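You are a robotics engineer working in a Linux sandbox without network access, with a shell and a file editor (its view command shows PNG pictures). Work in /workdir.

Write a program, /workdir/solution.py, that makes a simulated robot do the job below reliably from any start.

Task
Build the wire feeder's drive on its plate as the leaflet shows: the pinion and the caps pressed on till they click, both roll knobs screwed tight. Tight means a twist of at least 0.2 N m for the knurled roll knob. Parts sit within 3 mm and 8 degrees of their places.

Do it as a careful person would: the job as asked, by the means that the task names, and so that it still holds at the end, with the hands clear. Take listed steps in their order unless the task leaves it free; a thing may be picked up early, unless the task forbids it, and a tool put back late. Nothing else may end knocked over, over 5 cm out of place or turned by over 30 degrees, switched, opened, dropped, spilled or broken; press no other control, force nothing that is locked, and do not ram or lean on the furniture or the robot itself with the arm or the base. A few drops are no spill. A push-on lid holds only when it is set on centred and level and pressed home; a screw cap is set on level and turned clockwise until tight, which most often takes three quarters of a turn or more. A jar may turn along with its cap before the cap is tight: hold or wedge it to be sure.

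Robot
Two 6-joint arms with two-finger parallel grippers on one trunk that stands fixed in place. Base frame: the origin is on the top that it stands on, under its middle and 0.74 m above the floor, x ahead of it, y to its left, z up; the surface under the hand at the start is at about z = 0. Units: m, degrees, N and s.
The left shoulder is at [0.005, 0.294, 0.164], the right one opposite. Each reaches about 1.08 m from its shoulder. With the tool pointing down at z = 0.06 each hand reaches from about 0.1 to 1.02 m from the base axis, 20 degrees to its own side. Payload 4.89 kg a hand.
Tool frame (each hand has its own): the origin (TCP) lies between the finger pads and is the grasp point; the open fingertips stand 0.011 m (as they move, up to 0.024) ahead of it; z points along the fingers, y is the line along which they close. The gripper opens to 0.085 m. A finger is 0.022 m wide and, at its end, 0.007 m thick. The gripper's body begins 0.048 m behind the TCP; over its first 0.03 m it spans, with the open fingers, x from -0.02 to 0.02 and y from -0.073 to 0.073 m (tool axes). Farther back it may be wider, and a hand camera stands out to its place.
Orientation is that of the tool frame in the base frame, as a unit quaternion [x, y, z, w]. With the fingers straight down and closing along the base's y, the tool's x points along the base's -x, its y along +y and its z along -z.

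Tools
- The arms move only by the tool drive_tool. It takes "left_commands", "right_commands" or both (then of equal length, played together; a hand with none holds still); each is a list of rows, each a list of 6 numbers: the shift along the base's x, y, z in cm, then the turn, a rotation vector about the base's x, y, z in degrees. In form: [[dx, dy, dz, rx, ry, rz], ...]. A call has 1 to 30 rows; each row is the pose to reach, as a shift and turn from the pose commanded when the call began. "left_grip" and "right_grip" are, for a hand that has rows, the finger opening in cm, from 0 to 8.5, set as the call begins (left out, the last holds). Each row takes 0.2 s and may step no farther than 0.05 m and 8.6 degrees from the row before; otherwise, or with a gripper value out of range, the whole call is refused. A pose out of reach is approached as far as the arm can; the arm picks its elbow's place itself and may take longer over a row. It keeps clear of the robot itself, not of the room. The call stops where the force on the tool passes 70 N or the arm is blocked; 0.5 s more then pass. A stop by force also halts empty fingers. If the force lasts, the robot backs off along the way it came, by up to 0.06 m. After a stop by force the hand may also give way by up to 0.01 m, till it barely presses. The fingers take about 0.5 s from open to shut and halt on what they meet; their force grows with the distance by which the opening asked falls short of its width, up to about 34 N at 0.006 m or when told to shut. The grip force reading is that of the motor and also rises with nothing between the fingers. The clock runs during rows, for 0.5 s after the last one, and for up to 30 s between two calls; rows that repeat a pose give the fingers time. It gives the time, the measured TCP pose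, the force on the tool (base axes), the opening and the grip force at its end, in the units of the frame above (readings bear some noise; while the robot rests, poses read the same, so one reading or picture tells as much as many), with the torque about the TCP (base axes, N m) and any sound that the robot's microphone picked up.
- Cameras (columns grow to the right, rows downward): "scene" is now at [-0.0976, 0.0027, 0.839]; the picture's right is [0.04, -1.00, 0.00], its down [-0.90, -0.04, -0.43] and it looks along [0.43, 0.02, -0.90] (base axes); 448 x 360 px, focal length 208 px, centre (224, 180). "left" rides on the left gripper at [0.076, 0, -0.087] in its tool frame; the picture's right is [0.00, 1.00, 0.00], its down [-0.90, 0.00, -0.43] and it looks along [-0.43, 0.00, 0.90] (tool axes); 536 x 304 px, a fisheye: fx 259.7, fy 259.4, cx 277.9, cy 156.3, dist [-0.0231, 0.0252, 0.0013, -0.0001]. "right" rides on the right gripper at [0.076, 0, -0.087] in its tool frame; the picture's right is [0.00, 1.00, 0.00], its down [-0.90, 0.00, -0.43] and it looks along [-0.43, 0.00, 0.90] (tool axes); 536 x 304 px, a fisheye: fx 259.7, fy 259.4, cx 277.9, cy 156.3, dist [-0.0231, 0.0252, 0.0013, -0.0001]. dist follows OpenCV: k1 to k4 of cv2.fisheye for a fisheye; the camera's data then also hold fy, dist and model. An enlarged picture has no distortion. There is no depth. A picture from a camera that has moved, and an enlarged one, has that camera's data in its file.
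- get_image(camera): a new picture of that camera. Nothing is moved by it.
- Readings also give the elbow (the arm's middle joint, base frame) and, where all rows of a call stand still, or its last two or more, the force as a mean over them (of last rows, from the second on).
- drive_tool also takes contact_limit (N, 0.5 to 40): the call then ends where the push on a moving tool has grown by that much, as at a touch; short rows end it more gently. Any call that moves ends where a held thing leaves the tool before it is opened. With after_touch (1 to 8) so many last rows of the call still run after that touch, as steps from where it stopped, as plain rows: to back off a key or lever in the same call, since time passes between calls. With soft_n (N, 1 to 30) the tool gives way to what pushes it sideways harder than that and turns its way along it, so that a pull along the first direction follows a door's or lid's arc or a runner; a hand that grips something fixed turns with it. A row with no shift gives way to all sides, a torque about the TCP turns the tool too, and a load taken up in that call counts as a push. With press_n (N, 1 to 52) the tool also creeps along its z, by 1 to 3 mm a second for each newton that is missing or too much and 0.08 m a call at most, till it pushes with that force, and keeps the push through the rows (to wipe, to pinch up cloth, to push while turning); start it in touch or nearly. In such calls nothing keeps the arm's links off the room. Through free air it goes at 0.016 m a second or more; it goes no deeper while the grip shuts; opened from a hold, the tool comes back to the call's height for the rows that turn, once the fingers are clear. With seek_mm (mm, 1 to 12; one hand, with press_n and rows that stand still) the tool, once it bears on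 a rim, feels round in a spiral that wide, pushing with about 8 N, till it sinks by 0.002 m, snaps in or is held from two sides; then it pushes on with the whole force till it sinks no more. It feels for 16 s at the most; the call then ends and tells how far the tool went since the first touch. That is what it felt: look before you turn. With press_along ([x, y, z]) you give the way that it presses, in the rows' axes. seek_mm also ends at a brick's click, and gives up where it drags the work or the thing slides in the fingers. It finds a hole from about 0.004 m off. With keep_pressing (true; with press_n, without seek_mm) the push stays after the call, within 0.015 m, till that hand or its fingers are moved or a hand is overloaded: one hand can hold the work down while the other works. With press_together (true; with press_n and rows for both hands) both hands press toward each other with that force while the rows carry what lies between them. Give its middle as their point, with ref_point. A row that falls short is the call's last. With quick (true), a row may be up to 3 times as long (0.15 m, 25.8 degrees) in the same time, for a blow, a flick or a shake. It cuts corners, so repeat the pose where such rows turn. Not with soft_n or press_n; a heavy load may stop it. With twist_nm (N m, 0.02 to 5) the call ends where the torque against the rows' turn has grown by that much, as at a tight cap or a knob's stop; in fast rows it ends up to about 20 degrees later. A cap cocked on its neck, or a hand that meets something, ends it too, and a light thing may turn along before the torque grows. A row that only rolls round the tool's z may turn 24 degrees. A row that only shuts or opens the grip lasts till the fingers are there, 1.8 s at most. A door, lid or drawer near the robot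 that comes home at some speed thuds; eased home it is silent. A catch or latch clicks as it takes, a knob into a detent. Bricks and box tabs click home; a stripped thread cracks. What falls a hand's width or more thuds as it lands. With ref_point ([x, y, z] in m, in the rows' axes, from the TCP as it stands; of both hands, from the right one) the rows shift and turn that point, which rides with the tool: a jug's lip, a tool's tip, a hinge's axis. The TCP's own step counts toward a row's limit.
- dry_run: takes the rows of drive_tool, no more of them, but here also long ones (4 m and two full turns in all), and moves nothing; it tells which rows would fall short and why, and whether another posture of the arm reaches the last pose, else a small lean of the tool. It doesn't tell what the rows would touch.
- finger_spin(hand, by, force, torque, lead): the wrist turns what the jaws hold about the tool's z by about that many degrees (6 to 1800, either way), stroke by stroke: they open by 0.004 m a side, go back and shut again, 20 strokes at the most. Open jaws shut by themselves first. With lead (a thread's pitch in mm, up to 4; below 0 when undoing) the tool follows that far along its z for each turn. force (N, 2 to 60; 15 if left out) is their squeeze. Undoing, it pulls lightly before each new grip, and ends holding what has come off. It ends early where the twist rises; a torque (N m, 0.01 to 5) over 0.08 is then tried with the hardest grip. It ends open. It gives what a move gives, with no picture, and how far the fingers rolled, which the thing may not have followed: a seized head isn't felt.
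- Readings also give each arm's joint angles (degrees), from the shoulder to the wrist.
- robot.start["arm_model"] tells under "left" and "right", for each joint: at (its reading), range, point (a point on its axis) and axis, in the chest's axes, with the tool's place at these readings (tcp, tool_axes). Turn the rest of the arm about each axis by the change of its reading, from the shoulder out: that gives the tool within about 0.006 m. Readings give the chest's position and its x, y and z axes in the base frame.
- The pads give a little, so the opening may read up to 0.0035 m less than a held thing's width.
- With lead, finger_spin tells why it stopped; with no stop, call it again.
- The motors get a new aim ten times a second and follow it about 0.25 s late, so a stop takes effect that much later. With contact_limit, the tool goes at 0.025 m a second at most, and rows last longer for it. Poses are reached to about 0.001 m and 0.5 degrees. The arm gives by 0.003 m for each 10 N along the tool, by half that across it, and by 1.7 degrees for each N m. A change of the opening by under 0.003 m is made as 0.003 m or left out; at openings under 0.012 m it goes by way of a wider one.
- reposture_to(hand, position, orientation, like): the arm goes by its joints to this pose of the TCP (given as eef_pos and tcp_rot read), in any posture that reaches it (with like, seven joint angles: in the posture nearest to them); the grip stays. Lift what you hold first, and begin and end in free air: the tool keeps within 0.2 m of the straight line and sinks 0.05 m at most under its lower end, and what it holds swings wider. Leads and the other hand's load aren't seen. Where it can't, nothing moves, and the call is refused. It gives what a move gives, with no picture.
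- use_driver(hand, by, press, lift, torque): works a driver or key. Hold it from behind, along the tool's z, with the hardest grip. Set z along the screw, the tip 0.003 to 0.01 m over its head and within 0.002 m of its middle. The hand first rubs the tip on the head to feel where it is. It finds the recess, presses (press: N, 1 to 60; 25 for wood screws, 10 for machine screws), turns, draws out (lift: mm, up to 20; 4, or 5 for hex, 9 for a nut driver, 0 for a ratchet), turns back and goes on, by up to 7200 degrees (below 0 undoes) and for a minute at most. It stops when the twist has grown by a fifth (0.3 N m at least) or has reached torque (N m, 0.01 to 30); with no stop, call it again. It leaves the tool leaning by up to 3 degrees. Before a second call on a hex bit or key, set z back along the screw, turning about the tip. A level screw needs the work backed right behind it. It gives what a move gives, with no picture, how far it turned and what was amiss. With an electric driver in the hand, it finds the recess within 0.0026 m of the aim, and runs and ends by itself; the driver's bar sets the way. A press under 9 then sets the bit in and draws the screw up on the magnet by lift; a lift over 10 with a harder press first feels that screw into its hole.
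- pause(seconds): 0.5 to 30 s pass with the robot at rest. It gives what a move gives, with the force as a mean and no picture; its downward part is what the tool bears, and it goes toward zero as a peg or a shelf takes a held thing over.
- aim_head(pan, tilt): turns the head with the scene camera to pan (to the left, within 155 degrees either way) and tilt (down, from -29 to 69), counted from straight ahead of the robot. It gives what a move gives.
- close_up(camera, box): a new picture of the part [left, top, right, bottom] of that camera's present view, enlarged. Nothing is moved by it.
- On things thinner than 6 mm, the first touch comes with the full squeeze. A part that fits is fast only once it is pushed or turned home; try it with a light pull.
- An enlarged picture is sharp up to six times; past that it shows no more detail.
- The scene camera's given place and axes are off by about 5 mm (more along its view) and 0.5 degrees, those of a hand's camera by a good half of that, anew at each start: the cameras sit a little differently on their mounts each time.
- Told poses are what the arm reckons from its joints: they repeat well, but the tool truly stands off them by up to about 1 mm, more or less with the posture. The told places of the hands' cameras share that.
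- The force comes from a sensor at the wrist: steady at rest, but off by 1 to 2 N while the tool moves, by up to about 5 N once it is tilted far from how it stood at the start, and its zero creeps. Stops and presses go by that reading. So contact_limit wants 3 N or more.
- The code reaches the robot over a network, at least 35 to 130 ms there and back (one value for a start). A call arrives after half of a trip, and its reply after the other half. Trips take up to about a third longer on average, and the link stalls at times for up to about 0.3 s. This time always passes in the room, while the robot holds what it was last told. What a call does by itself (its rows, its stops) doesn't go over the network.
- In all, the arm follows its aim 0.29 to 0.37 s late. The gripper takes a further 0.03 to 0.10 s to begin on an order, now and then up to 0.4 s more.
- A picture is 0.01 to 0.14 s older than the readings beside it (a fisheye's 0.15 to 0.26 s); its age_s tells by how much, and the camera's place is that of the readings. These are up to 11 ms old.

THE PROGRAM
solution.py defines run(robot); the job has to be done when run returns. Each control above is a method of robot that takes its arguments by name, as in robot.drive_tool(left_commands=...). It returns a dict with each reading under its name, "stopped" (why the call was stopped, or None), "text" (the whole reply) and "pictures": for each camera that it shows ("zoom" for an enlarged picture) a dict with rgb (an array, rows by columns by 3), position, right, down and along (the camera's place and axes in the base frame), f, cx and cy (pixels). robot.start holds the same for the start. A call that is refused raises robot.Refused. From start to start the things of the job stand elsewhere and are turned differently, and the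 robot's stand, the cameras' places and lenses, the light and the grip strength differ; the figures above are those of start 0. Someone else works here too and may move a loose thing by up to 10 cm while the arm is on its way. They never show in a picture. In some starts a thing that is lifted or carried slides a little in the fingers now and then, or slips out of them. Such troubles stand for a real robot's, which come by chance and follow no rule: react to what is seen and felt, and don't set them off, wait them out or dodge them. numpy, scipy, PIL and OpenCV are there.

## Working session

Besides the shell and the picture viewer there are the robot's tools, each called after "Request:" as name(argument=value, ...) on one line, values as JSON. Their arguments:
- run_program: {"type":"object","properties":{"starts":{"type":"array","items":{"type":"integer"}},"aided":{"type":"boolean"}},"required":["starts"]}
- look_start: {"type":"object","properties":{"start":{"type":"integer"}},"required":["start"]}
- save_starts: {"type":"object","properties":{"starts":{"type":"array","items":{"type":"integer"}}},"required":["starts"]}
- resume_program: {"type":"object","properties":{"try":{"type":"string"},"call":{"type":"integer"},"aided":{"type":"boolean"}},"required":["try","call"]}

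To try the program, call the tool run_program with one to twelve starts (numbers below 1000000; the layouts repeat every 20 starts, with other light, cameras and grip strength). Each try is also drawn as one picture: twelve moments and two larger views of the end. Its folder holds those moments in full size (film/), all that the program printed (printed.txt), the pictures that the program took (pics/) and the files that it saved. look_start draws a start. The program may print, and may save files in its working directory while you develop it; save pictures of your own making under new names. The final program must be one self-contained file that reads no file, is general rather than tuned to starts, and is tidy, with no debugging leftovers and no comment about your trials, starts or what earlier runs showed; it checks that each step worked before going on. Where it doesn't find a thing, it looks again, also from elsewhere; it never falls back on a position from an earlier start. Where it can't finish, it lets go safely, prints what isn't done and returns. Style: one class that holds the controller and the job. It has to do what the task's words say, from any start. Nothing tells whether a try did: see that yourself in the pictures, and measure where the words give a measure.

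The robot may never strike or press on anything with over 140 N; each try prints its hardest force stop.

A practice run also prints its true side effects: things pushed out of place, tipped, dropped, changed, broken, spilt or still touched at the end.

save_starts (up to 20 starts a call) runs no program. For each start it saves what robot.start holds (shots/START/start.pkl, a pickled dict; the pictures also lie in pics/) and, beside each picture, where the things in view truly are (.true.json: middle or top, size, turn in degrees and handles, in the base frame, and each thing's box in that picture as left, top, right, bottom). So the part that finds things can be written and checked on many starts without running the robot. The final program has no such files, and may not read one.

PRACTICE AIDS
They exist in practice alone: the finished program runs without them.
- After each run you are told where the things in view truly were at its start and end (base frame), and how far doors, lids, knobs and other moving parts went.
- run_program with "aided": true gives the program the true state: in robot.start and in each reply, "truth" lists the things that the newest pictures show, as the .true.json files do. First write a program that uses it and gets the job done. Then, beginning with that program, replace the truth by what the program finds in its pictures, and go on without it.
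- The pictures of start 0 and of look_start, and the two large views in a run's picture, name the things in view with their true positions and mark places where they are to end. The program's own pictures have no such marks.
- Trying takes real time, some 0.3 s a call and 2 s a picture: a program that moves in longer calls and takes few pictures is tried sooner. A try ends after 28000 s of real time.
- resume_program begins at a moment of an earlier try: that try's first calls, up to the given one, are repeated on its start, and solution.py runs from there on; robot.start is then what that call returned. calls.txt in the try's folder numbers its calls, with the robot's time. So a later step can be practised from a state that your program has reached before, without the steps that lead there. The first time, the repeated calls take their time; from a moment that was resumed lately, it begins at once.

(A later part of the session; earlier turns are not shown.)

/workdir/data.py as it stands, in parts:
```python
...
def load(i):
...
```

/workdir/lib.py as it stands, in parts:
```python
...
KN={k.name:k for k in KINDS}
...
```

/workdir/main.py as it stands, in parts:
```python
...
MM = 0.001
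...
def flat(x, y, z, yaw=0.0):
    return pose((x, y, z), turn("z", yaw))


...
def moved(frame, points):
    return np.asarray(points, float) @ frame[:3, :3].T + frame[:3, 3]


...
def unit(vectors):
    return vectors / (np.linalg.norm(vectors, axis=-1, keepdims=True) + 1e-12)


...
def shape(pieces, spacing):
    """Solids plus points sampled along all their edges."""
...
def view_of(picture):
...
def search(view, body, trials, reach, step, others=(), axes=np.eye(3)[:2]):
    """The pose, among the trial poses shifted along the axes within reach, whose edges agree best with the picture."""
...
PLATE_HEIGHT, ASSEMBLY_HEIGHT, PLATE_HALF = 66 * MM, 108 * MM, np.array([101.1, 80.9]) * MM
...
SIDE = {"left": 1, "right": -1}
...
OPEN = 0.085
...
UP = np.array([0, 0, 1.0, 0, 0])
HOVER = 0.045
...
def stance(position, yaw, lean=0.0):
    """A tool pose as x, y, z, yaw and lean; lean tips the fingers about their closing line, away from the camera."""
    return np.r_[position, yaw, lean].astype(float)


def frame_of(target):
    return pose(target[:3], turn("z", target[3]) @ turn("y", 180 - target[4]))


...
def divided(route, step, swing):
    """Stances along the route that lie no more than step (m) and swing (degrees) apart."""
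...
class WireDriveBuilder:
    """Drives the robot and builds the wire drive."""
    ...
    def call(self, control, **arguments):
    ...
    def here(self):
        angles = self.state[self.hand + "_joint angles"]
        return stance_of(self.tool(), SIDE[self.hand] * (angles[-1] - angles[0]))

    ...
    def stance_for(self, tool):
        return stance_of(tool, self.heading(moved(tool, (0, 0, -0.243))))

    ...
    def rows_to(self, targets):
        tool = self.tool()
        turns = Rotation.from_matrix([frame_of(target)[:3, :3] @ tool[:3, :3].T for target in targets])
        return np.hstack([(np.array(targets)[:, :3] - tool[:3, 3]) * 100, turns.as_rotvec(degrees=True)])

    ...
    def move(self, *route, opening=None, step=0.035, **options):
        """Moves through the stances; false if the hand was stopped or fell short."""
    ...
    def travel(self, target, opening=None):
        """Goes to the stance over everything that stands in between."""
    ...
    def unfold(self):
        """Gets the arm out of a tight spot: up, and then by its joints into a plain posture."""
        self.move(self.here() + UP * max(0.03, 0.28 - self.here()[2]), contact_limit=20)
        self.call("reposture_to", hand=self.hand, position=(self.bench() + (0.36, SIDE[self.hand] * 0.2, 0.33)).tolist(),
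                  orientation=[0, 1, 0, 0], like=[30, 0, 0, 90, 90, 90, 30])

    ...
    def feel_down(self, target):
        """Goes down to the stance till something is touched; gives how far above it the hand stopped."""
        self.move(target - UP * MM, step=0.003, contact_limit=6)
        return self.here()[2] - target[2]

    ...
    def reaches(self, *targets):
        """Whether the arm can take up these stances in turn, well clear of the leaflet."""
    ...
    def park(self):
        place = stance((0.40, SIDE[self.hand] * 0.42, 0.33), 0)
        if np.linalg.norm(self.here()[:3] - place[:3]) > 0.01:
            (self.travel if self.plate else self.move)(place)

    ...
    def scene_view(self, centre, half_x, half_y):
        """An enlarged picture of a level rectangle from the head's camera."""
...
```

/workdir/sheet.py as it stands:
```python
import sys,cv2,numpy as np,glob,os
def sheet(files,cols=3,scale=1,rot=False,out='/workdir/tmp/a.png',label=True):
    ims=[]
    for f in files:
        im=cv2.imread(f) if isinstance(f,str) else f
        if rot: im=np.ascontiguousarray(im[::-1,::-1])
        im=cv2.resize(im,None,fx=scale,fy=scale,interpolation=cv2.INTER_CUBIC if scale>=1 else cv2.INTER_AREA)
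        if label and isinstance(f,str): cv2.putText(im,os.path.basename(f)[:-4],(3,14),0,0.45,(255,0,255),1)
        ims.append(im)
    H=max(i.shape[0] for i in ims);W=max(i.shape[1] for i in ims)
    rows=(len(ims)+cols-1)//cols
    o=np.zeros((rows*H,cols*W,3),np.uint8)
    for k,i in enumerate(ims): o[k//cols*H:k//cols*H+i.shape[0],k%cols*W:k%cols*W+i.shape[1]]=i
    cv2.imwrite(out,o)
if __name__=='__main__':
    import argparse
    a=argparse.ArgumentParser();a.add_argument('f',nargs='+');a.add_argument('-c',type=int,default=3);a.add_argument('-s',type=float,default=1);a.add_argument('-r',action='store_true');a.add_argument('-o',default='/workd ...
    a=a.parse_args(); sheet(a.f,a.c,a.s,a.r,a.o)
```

```bash
cd /workdir && awk '/SEAT 18/{f=1} f' runs/030_start216/log.txt | cut -c1-200 | sed -n 70,130p; head -3 runs/030_start216/calls.txt | cut -c1-300; cat lib.py | head -60
```

```text
1479.3  2114   look_at ('right', [200.0, -319.1, 0.0], [231.8, -297.1, 177.0, 35.8, -28.0], True) cpu 1.6
1479.3  2114   survey (2, []) cpu 13.7
1489.0  2125   observe ('o115', 2, 'guesses', [0.78, 0.82, 0.68, 0.67]) cpu 1.5
1489.0  2125   look_at ('right', [159.1, -360.5, 7.0], [212.1, -294.3, 160.7, -129.0, 12.1], True) cpu 1.6
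1497.6  2136   observe ('o116', 2, 'guesses', [0.79, 0.88, 0.76, 0.64]) cpu 1.7
1497.6  2136   look_at ('right', [159.1, -360.5, 7.0], [246.6, -374.5, 158.0, -9.1, -45.3], True) cpu 1.8
1497.6  2136   examine ('pivot cap', [159.0, -360.9, 7.0], 'tilt', 0.0, 'score', 0.93, 'truth', None) cpu 3.9
1497.6  2136   find ('pivot cap', [159.0, -360.9, 7.0], 'tilt', 0.0, 'score', 0.93, 'truth', None) cpu 17.6
1497.6  2136   plan_fitting none
1497.6  2136   reaches ('NO', [[164.1, -354.8, 24.7, 50.0, -40.0]])
1497.6  2137   reaches ('NO', [[162.9, -354.0, 24.7, 60.0, -40.0]])
1497.6  2139   reaches ('NO', [[166.1, -352.4, 23.1, 50.0, -50.0]])
1497.6  2139   reaches ('NO', [[165.8, -359.7, 25.1, -170.0, 37.0]])
1497.6  2139   reaches ('NO', [[164.5, -351.3, 23.1, 60.0, -50.0]])
1497.6  2139   reaches ('NO', [[165.9, -360.9, 25.1, -180.0, 37.0]])
1497.6  2139   reaches ('NO', [[162.8, -350.5, 23.1, 70.0, -50.0]])
1497.6  2140   reaches ('NO', [[165.0, -355.8, 24.7, 40.0, -40.0]])
1497.6  2141   reaches ('NO', [[172.6, -363.3, 20.9, -10.0, -60.0]])
1497.6  2145   plan_moving ([170.1, -358.9, 25.8, -170.0, 45.0], np.float64(-5.1), 0.017, 0.01) cpu 2.4
1512.2  2155     locate pick o117 q 0.81 shift [-1.9, -0.5, 0.0] yaw 0.0 tilt 0.0 truth None
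1517.0  2160   feel_down (-0.9, 0.0267)
1520.1  2164   pick 0.0167
1520.1  2165   spare_place ([402.5, -228.4, 25.9, -20.0, 45.0], 0.1)
1531.3  2181   feel_down (5.1, 0.0167)
1534.4  2184   set_aside [401.9, -228.9, 71.0, -19.8, 44.9]
1539.3  2192   observe ('o118', 2, 'guesses', [0.9, 0.79, 0.78, 0.61]) cpu 1.9
1539.3  2192   look_at ('right', [413.2, -232.2, 7.0], [403.8, -238.5, 180.7, 27.6, -12.1], True) cpu 2.0
1545.8  2202   observe ('o119', 2, 'guesses', [0.85, 0.84, 0.68, 0.66]) cpu 1.8
1545.8  2202   look_at ('right', [413.2, -232.2, 7.0], [361.0, -166.1, 160.4, -51.8, 12.1], True) cpu 2.0
1545.8  2202   examine ('pivot cap', [412.3, -231.1, 7.0], 'tilt', 0.0, 'score', 0.93, 'truth', None) cpu 4.5
1545.8  2202   find ('pivot cap', [412.3, -231.1, 7.0], 'tilt', 0.0, 'score', 0.93, 'truth', None) cpu 4.5
1545.8  2211   plan_fitting ([412.3, -231.1, 26.9, 10.0, 0.0], np.float64(4.0), 0.017) cpu 3.2
1555.8  2216     locate pick o120 q 0.94 shift [0.3, -0.4, 0.0] yaw 0.0 tilt 0.0 truth None
1561.4  2220   feel_down (-1.7, 0.0273)
1564.5  2224   pick 0.0167
1570.4  2235     locate aim o121 q 0.91 shift [0.1, 0.8, -1.1] yaw -0.0 tilt 0.2 truth None
1570.4  2235   aim ([362.7, 18.1, 116.4, -2.1, 0.3], 2.4)
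1576.4  2242   feel_down (1.5, 0.0167)
1578.8  2246   call ('drive_tool', 30, '', 'snap', None, [362.9, 17.8, 114.9], [-5.3, -4.4, 28.2], 0.0167)
1584.0  2254     locate seated o122 q 0.95 shift [0.0, -0.0, 0.9] yaw 0.0 tilt 0.1 truth None
1584.0  2254   seated True
1588.1  2262   observe ('o123', 1, 'guesses', []) cpu 1.6
1588.1  2262   look_at ('right', [310.1, -78.4, 66.5], [303.6, -88.0, 267.1, 53.8, -12.1], True) cpu 1.8
1588.1  2265     locate seated o124 q 0.93 shift [0.3, -0.3, -1.7] yaw -0.2 tilt 0.4 truth ([-1.0, -1.1, 1.3], 0, np.float64(0.4))
1588.1  2265   seated True
1593.4  2270   observe ('o125', 1, 'guesses', [])
1593.4  2270   look_at ('right', [310.4, 0.9, 66.5], [356.4, 76.7, 244.0, 59.4, -44.7], True) cpu 1.5
1593.4  2273     locate seated o126 q 0.96 shift [0.3, -0.1, 1.2] yaw -0.2 tilt 0.3 truth ([-0.7, -1.1, -1.1], 0, np.float64(0.4))
1593.4  2273   seated True
1604.7  2285   observe ('o127', 1, 'guesses', [])
1604.7  2285   look_at ('left', [310.7, 80.2, 66.6], [260.9, 147.9, 247.3, -53.5, 12.0], True) cpu 1.6
1604.7  2287     locate seated o128 q 0.88 shift [0.5, 0.4, -0.3] yaw 0.0 tilt 0.3 truth ([0.3, 0.2, 0.4], 0, np.float64(0.1))
1604.7  2287   seated True
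1609.7  2293   observe ('o129', 1, 'guesses', []) cpu 1.6
1609.7  2293   look_at ('left', [379.1, 81.1, 65.9], [373.9, 164.4, 247.4, -86.7, 12.1], True) cpu 1.8
1609.7  2296     locate seated o130 q 0.78 shift [0.6, 0.2, -2.2] yaw -0.3 tilt 0.3 truth ([0.4, 1.0, 2.3], 0, np.float64(0.4))
1609.7  2296   seated True
1620.7  2310   observe ('o131', 1, 'guesses', []) cpu 1.7
1620.7  2310   look_at ('right', [378.7, -81.6, 65.8], [371.3, -90.1, 267.0, 46.6, -11.9], True) cpu 1.9
1620.7  2313     locate seated o132 q 0.86 shift [0.4, -0.4, -0.5] yaw 0.2 tilt 0.2 truth ([-0.7, -0.4, 0.2], 0, np.float64(0.0))
1620.7  2313   seated True
1 3.0 s drive_tool
2 5.4 s drive_tool
3 5.7 s close_up
import sys; sys.path.insert(0,'/workdir')
from main import *
import json,glob,pickle,os,time
from sheet import sheet
def lv(f):
    j=json.load(open(f[:-4]+'.json')); j['rgb']=cv2.imread(f)[...,::-1]; v=view_of(j); v.json=j; return v
def draw(view,body,frame,others=(),scale=1,im=None,col=(0,0,255)):
    if im is None: im=cv2.resize(np.ascontiguousarray(view.rgb[...,::-1]),None,fx=scale,fy=scale,interpolation=cv2.INTER_CUBIC)
    idx=contour(view,body,frame,others)
    for u,v in (pixels(view,moved(frame,body.points[idx]))+0.5)*scale-0.5:
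        cv2.circle(im,(int(round(u*8)),int(round(v*8))),3,col,-1,cv2.LINE_AA,3)
    return im
PAL=np.array([(160,200,220),(255,255,255),(0,0,0),(40,160,200),(0,255,255),(60,100,200),(0,0,255),(0,200,0),(255,0,0)],np.uint8)
def handview(run,n,hand):
    d=pickle.load(open(f'{run}/seat00.pkl','rb'))
    v=lv(f'{run}/pics/{n:03d}_zoom.png'); v.told=v.frame; v.frame=nudged(v.frame,d['mount_error'][hand]); return v,d
def looks(run):
    """numbers of wide hand-camera pictures, with the time"""
    t=[float(l.split()[1]) for l in open(run+'/calls.txt') if 'close_up' in l]
    fs=sorted(glob.glob(run+'/pics/*zoom.json'),key=lambda f:int(os.path.basename(f).split('_')[0]))
    lg={}
    for l in open(run+'/log.txt'):
        if ' look_at ' in l: lg[float(l.split()[0])]='left' if "'left'" in l else 'right'
    out=[]
    for f,tt in zip(fs,t):
        j=json.load(open(f))
        if j['position'][2]<0.5 and j['f']<520:
            k=min(lg,key=lambda x:abs(x-tt))
            if abs(k-tt)<1.5: out.append((int(os.path.basename(f).split('_')[0]),tt,lg[k]))
    return out
def kept(run,n):
    d=pickle.load(open(f'{run}/v{n:03d}.pkl','rb')); v=d['view']; v.rgb=cv2.imdecode(v.rgb,1); return v,d
class Fake(WireDriveBuilder):
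    def __init__(self,d):
        self.hand=d['hand']; self.plate={h:d['plate'] for h in SIDE}; self.leaflet=[(LEAFLET_STAND,d['leaflet'])]
        self.fitted=SEATS[:d['fitted']]; self.to_fit=SEATS[d['fitted']:]; self.loose=[]; self.unseen=np.zeros((0,3)); self.held=None; self.failed_grasps=[]; self.phantoms=[]; self.hints=[]; self.eyes=[]
        self.astray=next((k for k in KINDS if k.name==d.get('astray')),None)
        self.shoulder={'left':np.array([0.06,0.42]),'right':np.array([0.06,-0.42])}
KN={k.name:k for k in KINDS}
def crop(run,n,k,frame,text,size=150,span=0.085):
    v,d=kept(run,n); m=moved(frame,k.middle); s=size/(span/pixel_size(v,m)); im=draw(v,k.body,frame,(),s); c=(pixels(v,m)*s).astype(int)
    c=np.clip(c,0,np.array(im.shape[1::-1])); h=size//2; im=cv2.copyMakeBorder(im,h,h,h,h,0)[c[1]:c[1]+size,c[0]:c[0]+size].copy()
    for i,t in enumerate(text.split('|')): cv2.putText(im,t,(2,11+12*i),0,0.4,(255,0,255))
    return im
```

```bash
cd /workdir && cp main.py solution.py && cat >> solution.py <<'EOF'

def run(robot):
    b = WireDriveBuilder(robot)
    b.plate = {h: flat(0.318, 0, PLATE_HEIGHT, -90) for h in SIDE}
    b.hand = "right"; b.park()
    def sx(t): return (np.array(t) * (1000, 1000, 1000, 1, 1)).round(1).tolist()
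    for s in ([167.6, -363.3, 24.7, 20.0, -50.0], [166.5, -358.9, 25.8, -140.0, 45.0]):
        t = np.array(s) / (1000, 1000, 1000, 1, 1)
        print("reach", b.reaches(t))
        b.travel(t + UP * HOVER, OPEN)
        print(sx(b.here()), b.state["right_joint angles"])
        b.move(t + UP * 0.034, opening=0.04)
        print(b.feel_down(t + UP * MM), sx(b.here()), b.state["right_joint angles"])
        rows = b.rows_to(divided([b.here(), b.here() + UP * HOVER], 0.035, 7.5)[1:])
        print(robot.dry_run(right_commands=rows.tolist())["text"])
        ok = b.move(b.here() + UP * HOVER)
        print(ok, sx(b.here()), b.state["text"][:900])
        ok = b.move(b.here() + UP * HOVER, step=0.004)
        print(ok, sx(b.here()), b.state["text"][:300])
        b.unfold()
EOF
```

```text
(no output)
```

Request:
run_program(starts=[216], aided=true)

```text
start 216: the program ran to its end; ended at 47 s after 20 calls; force stops 0; side effects: none; picture: runs/031_start216/film.png
truly, at the start (base frame, m): centre wire guide middle [0.136, -0.119, 0.014], turned -126.0 degrees; inlet wire guide middle [0.169, 0.168, 0.013], turned -51.0 degrees; outlet wire guide middle [0.256, -0.269, 0.013], turned -69.0 degrees; roll gear middle [0.416, 0.099, 0.005], turned -104.0 degrees; grooved feed roll middle [0.36, 0.23, 0.007], turned -91.0 degrees; plain pressure roll middle [0.342, 0.307, 0.007], turned -91.0 degrees; left pressure arm middle [0.434, 0.239, 0.017], turned -96.0 degrees; spring tensioner middle [0.435, 0.393, 0.012], turned -74.0 degrees; roll gear middle [0.218, -0.192, 0.005], turned -112.0 degrees; grooved feed roll middle [0.344, -0.224, 0.007], turned -90.0 degrees; plain pressure roll middle [0.33, -0.338, 0.007], turned -76.0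 degrees; right pressure arm middle [0.431, -0.227, 0.017], turned -98.0 degrees; spring tensioner middle [0.319, -0.423, 0.012], turned -80.0 degrees; motor pinion middle [0.176, 0.054, 0.011], turned -60.0 degrees; knurled roll knob middle [0.19, 0.251, 0.009], turned -52.0 degrees; axle cap middle [0.497, 0.338, 0.007], turned -105.0 degrees
truly, at the end (base frame, m): centre wire guide middle [0.136, -0.119, 0.014], turned -126.0 degrees; inlet wire guide middle [0.169, 0.168, 0.013], turned -51.0 degrees; outlet wire guide middle [0.256, -0.269, 0.013], turned -69.0 degrees; roll gear middle [0.416, 0.099, 0.005], turned -104.0 degrees; grooved feed roll middle [0.36, 0.23, 0.007], turned -91.0 degrees; plain pressure roll middle [0.342, 0.307, 0.007], turned -91.0 degrees; left pressure arm middle [0.434, 0.239, 0.017], turned -96.0 degrees; spring tensioner middle [0.435, 0.393, 0.012], turned -74.0 degrees; roll gear middle [0.218, -0.192, 0.005], turned -112.0 degrees; grooved feed roll middle [0.344, -0.224, 0.007], turned -90.0 degrees; plain pressure roll middle [0.33, -0.338, 0.007], turned -76.0 degrees; right pressure arm middle [0.431, -0.227, 0.017], turned -98.0 degrees; spring tensioner middle [0.319, -0.423, 0.012], turned -80.0 degrees; motor pinion middle [0.176, 0.054, 0.011], turned -60.0 degrees; knurled roll knob middle [0.19, 0.251, 0.009], turned -52.0 degrees; axle cap middle [0.497, 0.338, 0.007], turned -105.0 degrees
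0.414]
right_ft_force: [0.7, 1.4, -4.6]
right_ft_torque: [-0.32, 0.56, 0.12]
right_gripper_width: 0.0408
right_gripper_force: 0.0
right_joint angles: [-3.1, -8.4, 0.0, 145.1, 89.2, 107.2, -15.7]
right_elbow: [-0.0022, -0.4099, 0.5837]
right joints allow a turn about the tool's z of: [40.0, 0.0]
chest position: [-0.0, -0.0001, 0.164]
chest axes: [[1.0, 0.0, 0.0], [0.0, 1.0, 0.0], [0.0, 0.0, 1.0]]
head pan, tilt: [-2.6, 64.3]
True [168.3, -363.4, 114.1, 20.0, -49.9] time_s: 18.3
left_eef_pos: [0.5493, 0.1138, 0.3277]
left_tcp_rot: [0.0, 1.0, 0.0, 0.0]
left_ft_force: [0.1, 0.0, 0.2]
left_ft_torque: [0.0, 0.03, -0.01]
left_gripper_width: 0.0853
left_gripper_force: 0.1
left_joint angles: [18.6, 9.4, 0.0, 82.5, 92.0, 90.0, 18.6]
left_elbow: [0.1239, 0.3909, 0.5832]
reach False
[166.6, -359.2, 69.8, -139.9, 45.0] [8.5, -13.4, 0.0, 147.3, 93.4, 111.8, 156.6]
0.0011999999999999997 [166.1, -359.0, 28.0, -140.0, 44.8] [8.5, -5.3, 0.0, 150.8, 105.2, 111.7, 156.6]
right hand would fall short: row 1, 2 (row 1: the arm would meet the robot's body; short by 0.015 m and 0.0 degrees; no clear posture reaches the last pose from here; it does with the tool turned by [16.0, 14.0, -21.0] degrees about the base axes)
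False [165.7, -359.1, 35.8, -139.9, 45.0] time_s: 41.3
left_eef_pos: [0.5493, 0.1138, 0.3277]
left_tcp_rot: [0.0, 1.0, 0.0, 0.0]
left_ft_force: [0.1, -0.2, 0.1]
left_ft_torque: [0.01, 0.01, 0.0]
left_gripper_width: 0.0853
left_gripper_force: 0.1
left_joint angles: [18.6, 9.4, 0.0, 82.5, 92.0, 90.0, 18.6]
left_elbow: [0.1239, 0.3909, 0.5832]
right_eef_pos: [0.1657, -0.3591, 0.0358]
right_tcp_rot: [0.868, 0.316, -0.359, 0.132]
right_ft_force: [0.7, 1.7, -4.2]
right_ft_torque: [-0.47, 0.43, 0.1]
right_gripper_width: 0.04
right_gripper_force: 0.0
right_joint angles: [8.6, -6.9, 0.0, 150.2, 102.9, 111.7, 156.7]
right_elbow: [0.009, -0.4208, 0.5862]
right hand out of reach, approached as far as the arm can: row 1 (row 1: the arm would meet the robot's body; short by 0.015 m and 0.0 degrees)
right joints allow a turn about the tool's z of: [10.0, 0.0]
chest position: [-0.0, -0.0001, 0.164]
chest axes: [[1.0, 0.0, 0.0], [0.0, 1.0, 0.0],
False [165.7, -359.1, 35.7, -139.9, 45.0] time_s: 42.3
left_eef_pos: [0.5493, 0.1138, 0.3277]
left_tcp_rot: [0.0, 1.0, 0.0, 0.0]
left_ft_force: [0.1, -0.2, 0.3]
left_ft_torque: [0.03, 0.0, -0.01]
left_gripper_width: 0.0853
left_gripper_force: 0.1
left_joint angles: [18.6, 9.4, 0.0, 82.5, 92.0, 90.0, 18.6]
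left_elbow: [0.1239, 0.3909, 0.5832
```

```bash
cd /workdir && head -24 runs/031_start216/printed.txt | cut -c1-400; cat dry.py | head -40; ls tmp/*.py
```

```text
reach True
[168.1, -363.8, 69.5, 20.0, -49.9] [-2.9, -8.2, 0.0, 145.0, 89.2, 107.4, -15.2]
-0.0020000000000000018 [168.0, -363.4, 23.7, 20.0, -50.0] [-2.8, 0.8, 0.0, 148.1, 101.3, 107.4, -15.1]
every row is in reach
True [167.7, -363.4, 69.3, 20.0, -49.7] time_s: 14.9
left_eef_pos: [0.5493, 0.1138, 0.3277]
left_tcp_rot: [0.0, 1.0, 0.0, 0.0]
left_ft_force: [0.1, -0.4, 0.2]
left_ft_torque: [0.05, 0.03, -0.01]
left_gripper_width: 0.0853
left_gripper_force: 0.0
left_joint angles: [18.6, 9.4, 0.0, 82.5, 92.0, 90.0, 18.6]
left_elbow: [0.1239, 0.3909, 0.5832]
right_eef_pos: [0.1677, -0.3634, 0.0693]
right_tcp_rot: [-0.159, 0.893, -0.07, -0.414]
right_ft_force: [0.7, 1.4, -4.6]
right_ft_torque: [-0.32, 0.56, 0.12]
right_gripper_width: 0.0408
right_gripper_force: 0.0
right_joint angles: [-3.1, -8.4, 0.0, 145.1, 89.2, 107.2, -15.7]
right_elbow: [-0.0022, -0.4099, 0.5837]
right joints allow a turn about the tool's z of: [40.0, 0.0]
chest position: [-0.0, -0.0001, 0.164]
chest axes: [[1.0, 0.0, 0.0], [0.0, 1.0, 0.0], [0.0, 0.0, 1.0]]
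from lib import *
import re,collections
D=sum((pickle.load(open(f,'rb')) for f in glob.glob('runs/026*/dry.pkl')),[])
b=Fake(dict(hand='right',plate=flat(0.318,0,0.066,-90),leaflet=pose((2,0,0)),fitted=0))
b.shoulder={h:np.array(pickle.load(open('shots/0/start.pkl','rb'))['arm_model'][h]['point'][0][:2]) for h in SIDE}; print(b.shoulder)
def seg(p,a,c):
    s=np.clip((p-a)@(c-a)/((c-a)@(c-a)),0,1); return np.linalg.norm(p-a-s[:,None]*(c-a),axis=1)
def feats(t):
    tool=frame_of(t); w=b.wrist(tool); foot=np.r_[b.shoulder['right'],0]; R=turn('z',b.heading(w[0])); ahead,sw=R[:,0],R[:,1]
    out,up=(w[1]-foot)@ahead,w[1][2]-0.164; span=np.hypot(out,up)
    rise=np.arctan2(up,out)+np.arccos(min(1,(UPPER_ARM**2+span**2-FOREARM**2)/(2*UPPER_ARM*span)))
    sh=foot+(0,0,0.164); el=sh+UPPER_ARM*(np.cos(rise)*ahead+np.sin(rise)*np.array([0,0,1.]))
    hull=moved(tool,hand_shape(85).hull); f={}
    for nm,p in (('hull',hull),('w0',w[:1]),('w1',w[1:2]),('w2',w[2:])):
        f[nm+'-col']=seg(p,foot,sh).min(); f[nm+'-sh']=seg(p,sh,sh+0.138*sw).min(); f[nm+'-up']=seg(p,sh+0.138*sw,el+0.138*sw).min()
        f[nm+'-mast']=distance(p,[(MAST,pose())],0.3)
        if nm=='hull': f[nm+'-fore']=seg(p,el+0.007*sw,w[2]).min()
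    f['span']=span; f['out']=out; f['body']=min(f['hull-col'],f['hull-sh'],f['hull-up']); f['radius']=np.linalg.norm(w[0][:2]-foot[:2]); f['cx']=w[0][0]
    return f
X=[];Y=[];T=[]
for t,n,text in D:
    ok='every row' in text
    if ok or (f'short: row {n} (' in text and "robot's body" in text): X.append(feats(t)); Y.append(ok); T.append((t,text))
K=list(X[0]); X=np.array([[x[k] for k in K] for x in X]); Y=np.array(Y); print(len(Y),(~Y).sum())
if __name__=='__main__':
  print('cramped now: ok-but-cramped',sum(b.cramped(t) for (t,_),y in zip(T,Y) if y),'bad-and-not-cramped',sum(not b.cramped(t) for (t,_),y in zip(T,Y) if not y))
  left=np.ones(len(Y),bool)
  for it in range(6):
    best=max(((((X[:,i]<th)&~Y&left).sum()-((X[:,i]<th)&Y&left).sum(),i,th) for i in range(len(K)) for th in np.arange(0,0.3,0.002)))
    m=(X[:,best[1]]<best[2])&left; print(K[best[1]],round(best[2],3),'bad',(m&~Y).sum(),'ok',(m&Y).sum()); left&=~m
  print('left bad',(left&~Y).sum())
  for i in np.flatnonzero(left&~Y)[:14]: print(np.round(T[i][0],3),re.search(r'short by [\d.]+',T[i][1])[0],{k:round(x,3) for k,x in zip(K,X[i].tolist()) if x<0.11})
tmp/cal.py
tmp/cal2.py
tmp/col.py
tmp/col2.py
tmp/det.py
tmp/det2.py
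tmp/dry.py
tmp/e.py
tmp/env.py
tmp/ex.py
tmp/fall.py
tmp/fall2.py
tmp/fall3.py
tmp/feat.py
tmp/gather.py
tmp/groove.py
tmp/lab.py
tmp/mast.py
tmp/near.py
tmp/nook.py
tmp/nook2.py
tmp/ov.py
tmp/ov2.py
tmp/rect.py
tmp/seated.py
tmp/st.py
tmp/stand.py
tmp/stand2.py
tmp/t1.py
tmp/t2.py
tmp/t3.py
tmp/teeth.py
tmp/ten.py
tmp/ten2.py
```

```bash
cd /workdir && python - <<'EOF'
import pickle,glob
from lib import *
# all part positions over the 20 layouts, from the surveys of the runs
import collections
seen={}
for r in sorted(glob.glob('runs/0[2-3]*_start*')):
    s=int(r.split('start')[1])%20
    f=r+'/seat00.pkl'
    if os.path.exists(f):
        d=pickle.load(open(f,'rb'))
        if len(d['loose'])>=20: seen[s]=d
for s in sorted(seen):
    d=seen[s]; out=[]
    for n,fr,sc in d['loose']:
        m=moved(fr,KN[n].middle); r=min(np.linalg.norm(m[:2]-d['shoulder'][h]) for h in SIDE)
        if r<0.235: out.append((n,int(r*1000),(m[:2]*1000).astype(int).tolist()))
    print(s,out)
print(d['shoulder'])
EOF
```

```text
0 [('pivot cap', 139, [174, -339]), ('roll knob', 181, [150, -262]), ('pivot cap', 200, [226, 308]), ('roll knob', 223, [177, 230])]
1 [('roll knob', 185, [208, -308]), ('roll knob', 232, [256, 296]), ('pivot cap', 200, [258, -440]), ('outlet guide', 215, [142, -220])]
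2 [('roll knob', 198, [221, -304]), ('pivot cap', 115, [170, -453]), ('pivot cap', 176, [183, 294]), ('outlet guide', 157, [214, -390])]
3 [('pressure roll', 179, [200, 307]), ('pivot cap', 134, [134, 308]), ('pressure roll', 166, [209, -347]), ('inlet guide', 223, [143, 212]), ('roll knob', 232, [247, -282])]
4 [('pivot cap', 218, [238, 293]), ('pivot cap', 181, [156, -266])]
5 [('roll knob', 189, [146, -250]), ('pivot cap', 133, [189, -389]), ('pivot cap', 141, [197, 387]), ('roll knob', 176, [170, 283])]
6 [('roll knob', 152, [189, 339]), ('outlet guide', 207, [219, -287])]
7 [('pivot cap', 196, [254, -391]), ('pivot cap', 234, [293, 391]), ('outlet guide', 194, [177, -265]), ('roll knob', 135, [157, 326])]
8 [('pivot cap', 173, [219, 351]), ('roll knob', 170, [178, -296]), ('pivot cap', 180, [225, -346]), ('roll knob', 222, [249, 304])]
9 [('pivot cap', 170, [142, -270]), ('roll knob', 204, [237, -318]), ('pivot cap', 218, [234, 287]), ('roll knob', 201, [243, 337])]
10 [('roll knob', 195, [182, 268]), ('outlet guide', 208, [221, -288]), ('spring tensioner', 188, [248, 438])]
11 [('pivot cap', 163, [181, 310]), ('roll knob', 177, [207, -320]), ('roll knob', 203, [191, 264]), ('outlet guide', 198, [169, -254])]
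12 [('pivot cap', 232, [291, -409]), ('roll knob', 173, [206, -326]), ('pivot cap', 169, [208, 338])]
13 [('roll knob', 193, [231, -329]), ('pivot cap', 156, [157, 297]), ('roll knob', 218, [253, 319])]
14 [('pivot cap', 134, [159, 329]), ('roll knob', 225, [257, 311])]
15 [('pivot cap', 200, [258, 392]), ('pivot cap', 152, [175, -319]), ('roll knob', 131, [155, 329])]
16 [('pivot cap', 157, [198, 345]), ('pivot cap', 108, [155, -367]), ('roll knob', 211, [189, 252]), ('roll knob', 214, [262, -348])]
17 [('pivot cap', 127, [174, -364]), ('pressure roll', 222, [214, -259]), ('pivot cap', 202, [259, 380]), ('roll knob', 171, [151, -274]), ('roll knob', 189, [158, 258])]
18 [('pivot cap', 205, [265, 413]), ('inlet guide', 206, [147, 232]), ('roll knob', 214, [215, 272]), ('pivot cap', 175, [231, -385])]
19 [('pivot cap', 137, [197, 426]), ('roll knob', 199, [203, 281]), ('roll knob', 206, [165, -242])]
{'left': array([0.06, 0.42]), 'right': array([ 0.06, -0.42])}
```

```bash
cd /workdir && cp main.py solution.py && cat >> solution.py <<'EOF'

def run(robot):
    import pickle, re
    b = WireDriveBuilder(robot)
    b.plate = {h: flat(0.318, 0, PLATE_HEIGHT, -90) for h in SIDE}
    b.hand = "right"; b.park()
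    foot = b.shoulder["right"]; out = []
    a = [-20, 5, 30, 60][int(abs(robot.start["right_eef_pos"][0] * 1e4 + robot.start["left_eef_pos"][0] * 1e4)) % 1] 
    for a in (-20, 30):
      d = np.array([np.cos(np.radians(a)), np.sin(np.radians(a))])
      for off, lean, z in product((-60, -30, 0, 30, 60), (-30, -40, -50, -60, 30, 45), (0.025, 0.045, 0.07)):
        yaw = a + off + (180 if lean > 0 else 0)
        ts = [b.stance_for(frame_of(stance((*(foot + d * r), z), yaw, lean))) for r in np.arange(0.26, 0.065, -0.01)]
        ts = [np.r_[t[:3], ts[-4][3], lean] for t in ts]
        route = list(divided([b.here(), ts[0] + UP * 0.15], 0.2, 45)[1:]) + ts
        rows = b.rows_to(route)
        for before, row in zip(rows[:-1, 3:], rows[1:, 3:]):
            row[:] = min((row + laps * unit(row) for laps in (-360, 0, 360)), key=lambda way: np.linalg.norm(way - before))
        try: text = robot.dry_run(right_commands=rows.tolist())["text"]
        except robot.Refused as e: text = "refused " + str(e)
        out.append((a, off, lean, z, route, text))
    pickle.dump(out, open("dry.pkl", "wb"))
    t = np.array([180.2, -455.1, 62, 0.0, -40.0]) / (1000, 1000, 1000, 1, 1)
    b.travel(t + UP * 0.01, 0.027)
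    b.move(t)
    b.call("aim_head", pan=-60, tilt=60)
    b.lens["scene"] = view_of(robot.get_image(camera="scene")["pictures"]["scene"])
    b.scene_view((0.15, -0.44, 0.12), 0.14, 0.14)
    print(b.feel_down(t - UP * 0.02), b.state["text"][-900:])
    b.scene_view((0.15, -0.44, 0.12), 0.14, 0.14)
    robot.get_image(camera="right")
    b.move(t + (0.05, 0, 0.05, 0, 0))
EOF
```

```text
(no output)
```

Request:
run_program(starts=[202], aided=true)

```text
start 202: the program crashed; ended at 48 s after 184 calls; force stops 0; side effects: none; picture: runs/032_start202/film.png
truly, at the start (base frame, m): centre wire guide middle [0.243, -0.256, 0.014], turned -71.0 degrees; inlet wire guide middle [0.342, 0.037, 0.013], turned -101.0 degrees; outlet wire guide middle [0.214, -0.39, 0.013], turned -80.0 degrees; roll gear middle [0.427, 0.021, 0.005], turned -106.0 degrees; grooved feed roll middle [0.353, 0.144, 0.007], turned -119.0 degrees; plain pressure roll middle [0.346, 0.216, 0.007], turned -104.0 degrees; left pressure arm middle [0.447, 0.128, 0.017], turned -102.0 degrees; spring tensioner middle [0.484, 0.268, 0.012], turned -59.0 degrees; roll gear middle [0.337, -0.263, 0.005], turned -99.0 degrees; grooved feed roll middle [0.349, -0.327, 0.007], turned -96.0 degrees; plain pressure roll middle [0.331, -0.407, 0.007], turned -56.0 degrees; right pressure arm middle [0.427, -0.315, 0.017], turned -112.0 degrees; spring tensioner middle [0.357, -0.507, 0.012], turned -124.0 degrees; motor pinion middle [0.186, 0.018, 0.011], turned -77.0 degrees; knurled roll knob middle [0.171, 0.117, 0.009], turned -53.0 degrees; axle cap middle [0.452, 0.215, 0.007], turned -106.0 degrees
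truly, at the end (base frame, m): centre wire guide middle [0.243, -0.256, 0.014], turned -71.0 degrees; inlet wire guide middle [0.342, 0.037, 0.013], turned -101.0 degrees; outlet wire guide middle [0.214, -0.39, 0.013], turned -80.0 degrees; roll gear middle [0.427, 0.021, 0.005], turned -106.0 degrees; grooved feed roll middle [0.353, 0.144, 0.007], turned -119.0 degrees; plain pressure roll middle [0.346, 0.216, 0.007], turned -104.0 degrees; left pressure arm middle [0.447, 0.128, 0.017], turned -102.0 degrees; spring tensioner middle [0.484, 0.268, 0.012], turned -59.0 degrees; roll gear middle [0.337, -0.263, 0.005], turned -99.0 degrees; grooved feed roll middle [0.349, -0.327, 0.007], turned -96.0 degrees; plain pressure roll middle [0.331, -0.407, 0.007], turned -56.0 degrees; right pressure arm middle [0.427, -0.315, 0.017], turned -112.0 degrees; spring tensioner middle [0.357, -0.507, 0.012], turned -124.0 degrees; motor pinion middle [0.186, 0.018, 0.011], turned -77.0 degrees; knurled roll knob middle [0.171, 0.117, 0.009], turned -53.0 degrees; axle cap middle [0.452, 0.215, 0.007], turned -106.0 degrees
Traceback (most recent call last):
  File "solution.py", line 1654, in run
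    b.travel(t + UP * 0.01, 0.027)
    ~~~~~~~~^^^^^^^^^^^^^^^^^^^^^^
  File "solution.py", line 997, in travel
    raise RuntimeError("the hand was held up on its way")
RuntimeError: the hand was held up on its way
```

```bash
cd /workdir && python - <<'EOF'
import pickle,re,collections
D=pickle.load(open('runs/032_start202/dry.pkl','rb'))
print(len(D), collections.Counter(re.sub(r'[\d.]+','#',t)[:70] for *_,t in D if t.startswith('ref')))
from lib import *
foot=np.array([0.06,-0.42])
tab=collections.defaultdict(dict)
for a,off,lean,z,route,text in D:
    m=re.search(r'\(row (\d+): (.*?); short by ([\d.]+) m and ([\d.]+)',text)
    if m:
        t=route[int(m[1])-1]; tab[a,lean,z][off]='%3d%s'%(np.linalg.norm(t[:2]-foot)*1000+float(m[3])*1000,'b' if 'body' in m[2] else '?')
    else: tab[a,lean,z][off]=text[:4]
for k in sorted(tab): print(k,[tab[k][o] for o in sorted(tab[k])])
print(collections.Counter(re.search(r'\(row \d+: (.*?);',t)[1] for *_,t in D if '(row' in t))
EOF
```

```text
180 Counter()
(-20, -60, 0.025) ['140b', '119b', ' 99b', '127b', '149b']
(-20, -60, 0.045) ['147b', '125b', '105b', '134b', '153b']
(-20, -60, 0.07) ['145b', '125b', '104b', '133b', '153b']
(-20, -50, 0.025) ['153b', '119b', ' 98b', '125b', '149b']
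(-20, -50, 0.045) ['154b', '125b', '105b', '135b', '153b']
(-20, -50, 0.07) ['149b', '125b', '105b', '135b', '153b']
(-20, -40, 0.025) ['175b', '131b', ' 99b', '125b', '149b']
(-20, -40, 0.045) ['177b', '133b', '105b', '135b', '153b']
(-20, -40, 0.07) ['170b', '125b', '109b', '134b', '153b']
(-20, -30, 0.025) ['193b', '159b', '122b', '130b', '174b']
(-20, -30, 0.045) ['194b', '160b', '124b', '134b', '157b']
(-20, -30, 0.07) ['190b', '155b', '127b', '134b', '153b']
(-20, 30, 0.025) ['288?', '265?', '113b', '129b', '174b']
(-20, 30, 0.045) ['286?', '264?', '114b', '134b', '157b']
(-20, 30, 0.07) ['283?', '264?', '127b', '134b', '153b']
(-20, 45, 0.025) ['288?', '265?', ' 98b', '125b', '149b']
(-20, 45, 0.045) ['285?', '264?', '105b', '135b', '153b']
(-20, 45, 0.07) ['283?', '263?', '105b', '135b', '153b']
(30, -60, 0.025) ['139b', '123b', '103b', '128b', '148b']
(30, -60, 0.045) ['140b', '129b', '109b', '135b', '150b']
(30, -60, 0.07) ['140b', '128b', '109b', '135b', '150b']
(30, -50, 0.025) ['153b', '121b', '102b', '127b', '148b']
(30, -50, 0.045) ['154b', '129b', '110b', '135b', '150b']
(30, -50, 0.07) ['149b', '129b', '110b', '135b', '150b']
(30, -40, 0.025) ['175b', '132b', '102b', '127b', '149b']
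(30, -40, 0.045) ['177b', '133b', '110b', '135b', '151b']
(30, -40, 0.07) ['170b', '129b', '110b', '135b', '150b']
(30, -30, 0.025) ['193b', '159b', '122b', '130b', '174b']
(30, -30, 0.045) ['194b', '160b', '124b', '135b', '157b']
(30, -30, 0.07) ['190b', '157b', '127b', '135b', '151b']
(30, 30, 0.025) ['293?', '267?', '113b', '129b', '174b']
(30, 30, 0.045) ['291?', '266?', '114b', '135b', '157b']
(30, 30, 0.07) ['289?', '266?', '127b', '135b', '151b']
(30, 45, 0.025) ['293?', '268?', '102b', '127b', '148b']
(30, 45, 0.045) ['291?', '268?', '110b', '135b', '150b']
(30, 45, 0.07) ['289?', '268?', '110b', '135b', '150b']
Counter({"the arm would meet the robot's body": 156, 'joint 6 at its end (1 is at the shoulder)': 24})
```

```bash
cd /workdir && cp main.py solution.py && cat >> solution.py <<'EOF'

def run(robot):
    b = WireDriveBuilder(robot)
    b.plate = {h: flat(0.318, -0.1, PLATE_HEIGHT, -90) for h in SIDE}
    b.hand = "right"; b.park()
    def sx(t): return (np.array(t) * (1000, 1000, 1000, 1, 1)).round(1).tolist()
    def tell(*a): print(*a, sx(b.here()), b.state["stopped"], b.state["right_joint angles"], b.state["right_ft_force"], [l for l in b.state["text"].split("\n") if "reach" in l])
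    t = np.array([180.2, -455.1, 62, 0.0, -40.0]) / (1000, 1000, 1000, 1, 1)
    b.travel(t + (0.05, 0, 0.01, 0, 0), 0.027)
    b.call("aim_head", pan=-60, tilt=60)
    b.lens["scene"] = view_of(robot.get_image(camera="scene")["pictures"]["scene"])
    for z in (0.06, 0.03, 0.01, -0.01, -0.035):
        b.move(t + (0.04, 0, z, 0, 0))
        tell(b.move(t + (-0.02, 0, z, 0, 0), step=0.003, contact_limit=4))
        if z == -0.01: b.scene_view((0.15, -0.44, 0.12), 0.14, 0.14); robot.get_image(camera="right")
        b.move(t + (0.04, 0, z, 0, 0))
    b.move(t + (0.05, 0, 0.05, 0, 0))
EOF
```

```text
(no output)
```

Request:
run_program(starts=[202], aided=true)

```text
start 202: the program ran to its end; ended at 45 s after 22 calls; force stops 0; side effects: none; picture: runs/033_start202/film.png
truly, at the start (base frame, m): centre wire guide middle [0.243, -0.256, 0.014], turned -71.0 degrees; inlet wire guide middle [0.342, 0.037, 0.013], turned -101.0 degrees; outlet wire guide middle [0.214, -0.39, 0.013], turned -80.0 degrees; roll gear middle [0.427, 0.021, 0.005], turned -106.0 degrees; grooved feed roll middle [0.353, 0.144, 0.007], turned -119.0 degrees; plain pressure roll middle [0.346, 0.216, 0.007], turned -104.0 degrees; left pressure arm middle [0.447, 0.128, 0.017], turned -102.0 degrees; spring tensioner middle [0.484, 0.268, 0.012], turned -59.0 degrees; roll gear middle [0.337, -0.263, 0.005], turned -99.0 degrees; grooved feed roll middle [0.349, -0.327, 0.007], turned -96.0 degrees; plain pressure roll middle [0.331, -0.407, 0.007], turned -56.0 degrees; right pressure arm middle [0.427, -0.315, 0.017], turned -112.0 degrees; spring tensioner middle [0.357, -0.507, 0.012], turned -124.0 degrees; motor pinion middle [0.186, 0.018,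 0.011], turned -77.0 degrees; knurled roll knob middle [0.171, 0.117, 0.009], turned -53.0 degrees; axle cap middle [0.452, 0.215, 0.007], turned -106.0 degrees
truly, at the end (base frame, m): centre wire guide middle [0.243, -0.256, 0.014], turned -71.0 degrees; inlet wire guide middle [0.342, 0.037, 0.013], turned -101.0 degrees; outlet wire guide middle [0.214, -0.39, 0.013], turned -80.0 degrees; roll gear middle [0.427, 0.021, 0.005], turned -106.0 degrees; grooved feed roll middle [0.353, 0.144, 0.007], turned -119.0 degrees; plain pressure roll middle [0.346, 0.216, 0.007], turned -104.0 degrees; left pressure arm middle [0.447, 0.128, 0.017], turned -102.0 degrees; spring tensioner middle [0.484, 0.268, 0.012], turned -59.0 degrees; roll gear middle [0.337, -0.263, 0.005], turned -99.0 degrees; grooved feed roll middle [0.349, -0.327, 0.007], turned -96.0 degrees; plain pressure roll middle [0.331, -0.407, 0.007], turned -56.0 degrees; right pressure arm middle [0.427, -0.315, 0.017], turned -112.0 degrees; spring tensioner middle [0.357, -0.507, 0.012], turned -124.0 degrees; motor pinion middle [0.186, 0.018, 0.011], turned -77.0 degrees; knurled roll knob middle [0.171, 0.117, 0.009], turned -53.0 degrees; axle cap middle [0.452, 0.215, 0.007], turned -106.0 degrees
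True [160.7, -455.0, 121.7, 0.1, -40.2] None [-38.7, -30.5, 0.0, 146.0, 82.2, 114.0, -31.4] [1.9, -1.7, 2.0] []
False [176.9, -455.3, 92.3, -0.3, -39.9] None [-36.7, -23.1, 0.0, 147.5, 90.5, 112.5, -29.4] [2.0, -2.1, 2.4] ["right hand out of reach, approached as far as the arm can: row 17 (row 17: the arm would meet the robot's body; short by 0.005 m and 0.0 degrees)"]
False [187.5, -456.3, 72.5, 0.1, -40.2] None [-35.2, -17.5, 0.0, 148.1, 96.0, 111.8, -28.4] [2.1, -2.1, 2.3] ["right hand out of reach, approached as far as the arm can: row 13 (row 13: the arm would meet the robot's body; short by 0.006 m and 0.0 degrees)"]
False [187.2, -454.7, 52.0, 0.1, -40.2] None [-34.8, -13.7, 0.0, 149.9, 101.5, 111.8, -28.0] [1.8, -1.7, 2.1] ["right hand out of reach, approached as far as the arm can: row 13 (row 13: the arm would meet the robot's body; short by 0.006 m and 0.0 degrees)"]
False [172.3, -455.7, 26.5, -0.2, -39.9] None [-37.6, -11.6, 0.0, 154.5, 109.3, 112.7, -30.5] [1.7, -1.9, 2.0] ["right hand out of reach, approached as far as the arm can: row 18 (row 18: the arm would meet the robot's body; short by 0.003 m and 0.0 degrees)"]
```

```bash
cd /workdir && ls runs/033_start202/pics/ && rm -f tmp/a.png && python - <<'EOF'
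import cv2,glob,numpy as np
fs=sorted(glob.glob('runs/033_start202/pics/*.png'))
ims=[cv2.imread(f) for f in fs if 'zoom' in f or (f.endswith('right.png') and not '000' in f)]
ims=[cv2.resize(i,(int(i.shape[1]*520/i.shape[0]),520)) for i in ims]
cv2.imwrite('tmp/a.png',np.hstack(ims))
EOF
```

```text
000_left.json
000_left.png
000_right.json
000_right.png
000_scene.json
000_scene.png
005_scene.json
005_scene.png
021_zoom.json
021_zoom.png
022_right.json
022_right.png
```

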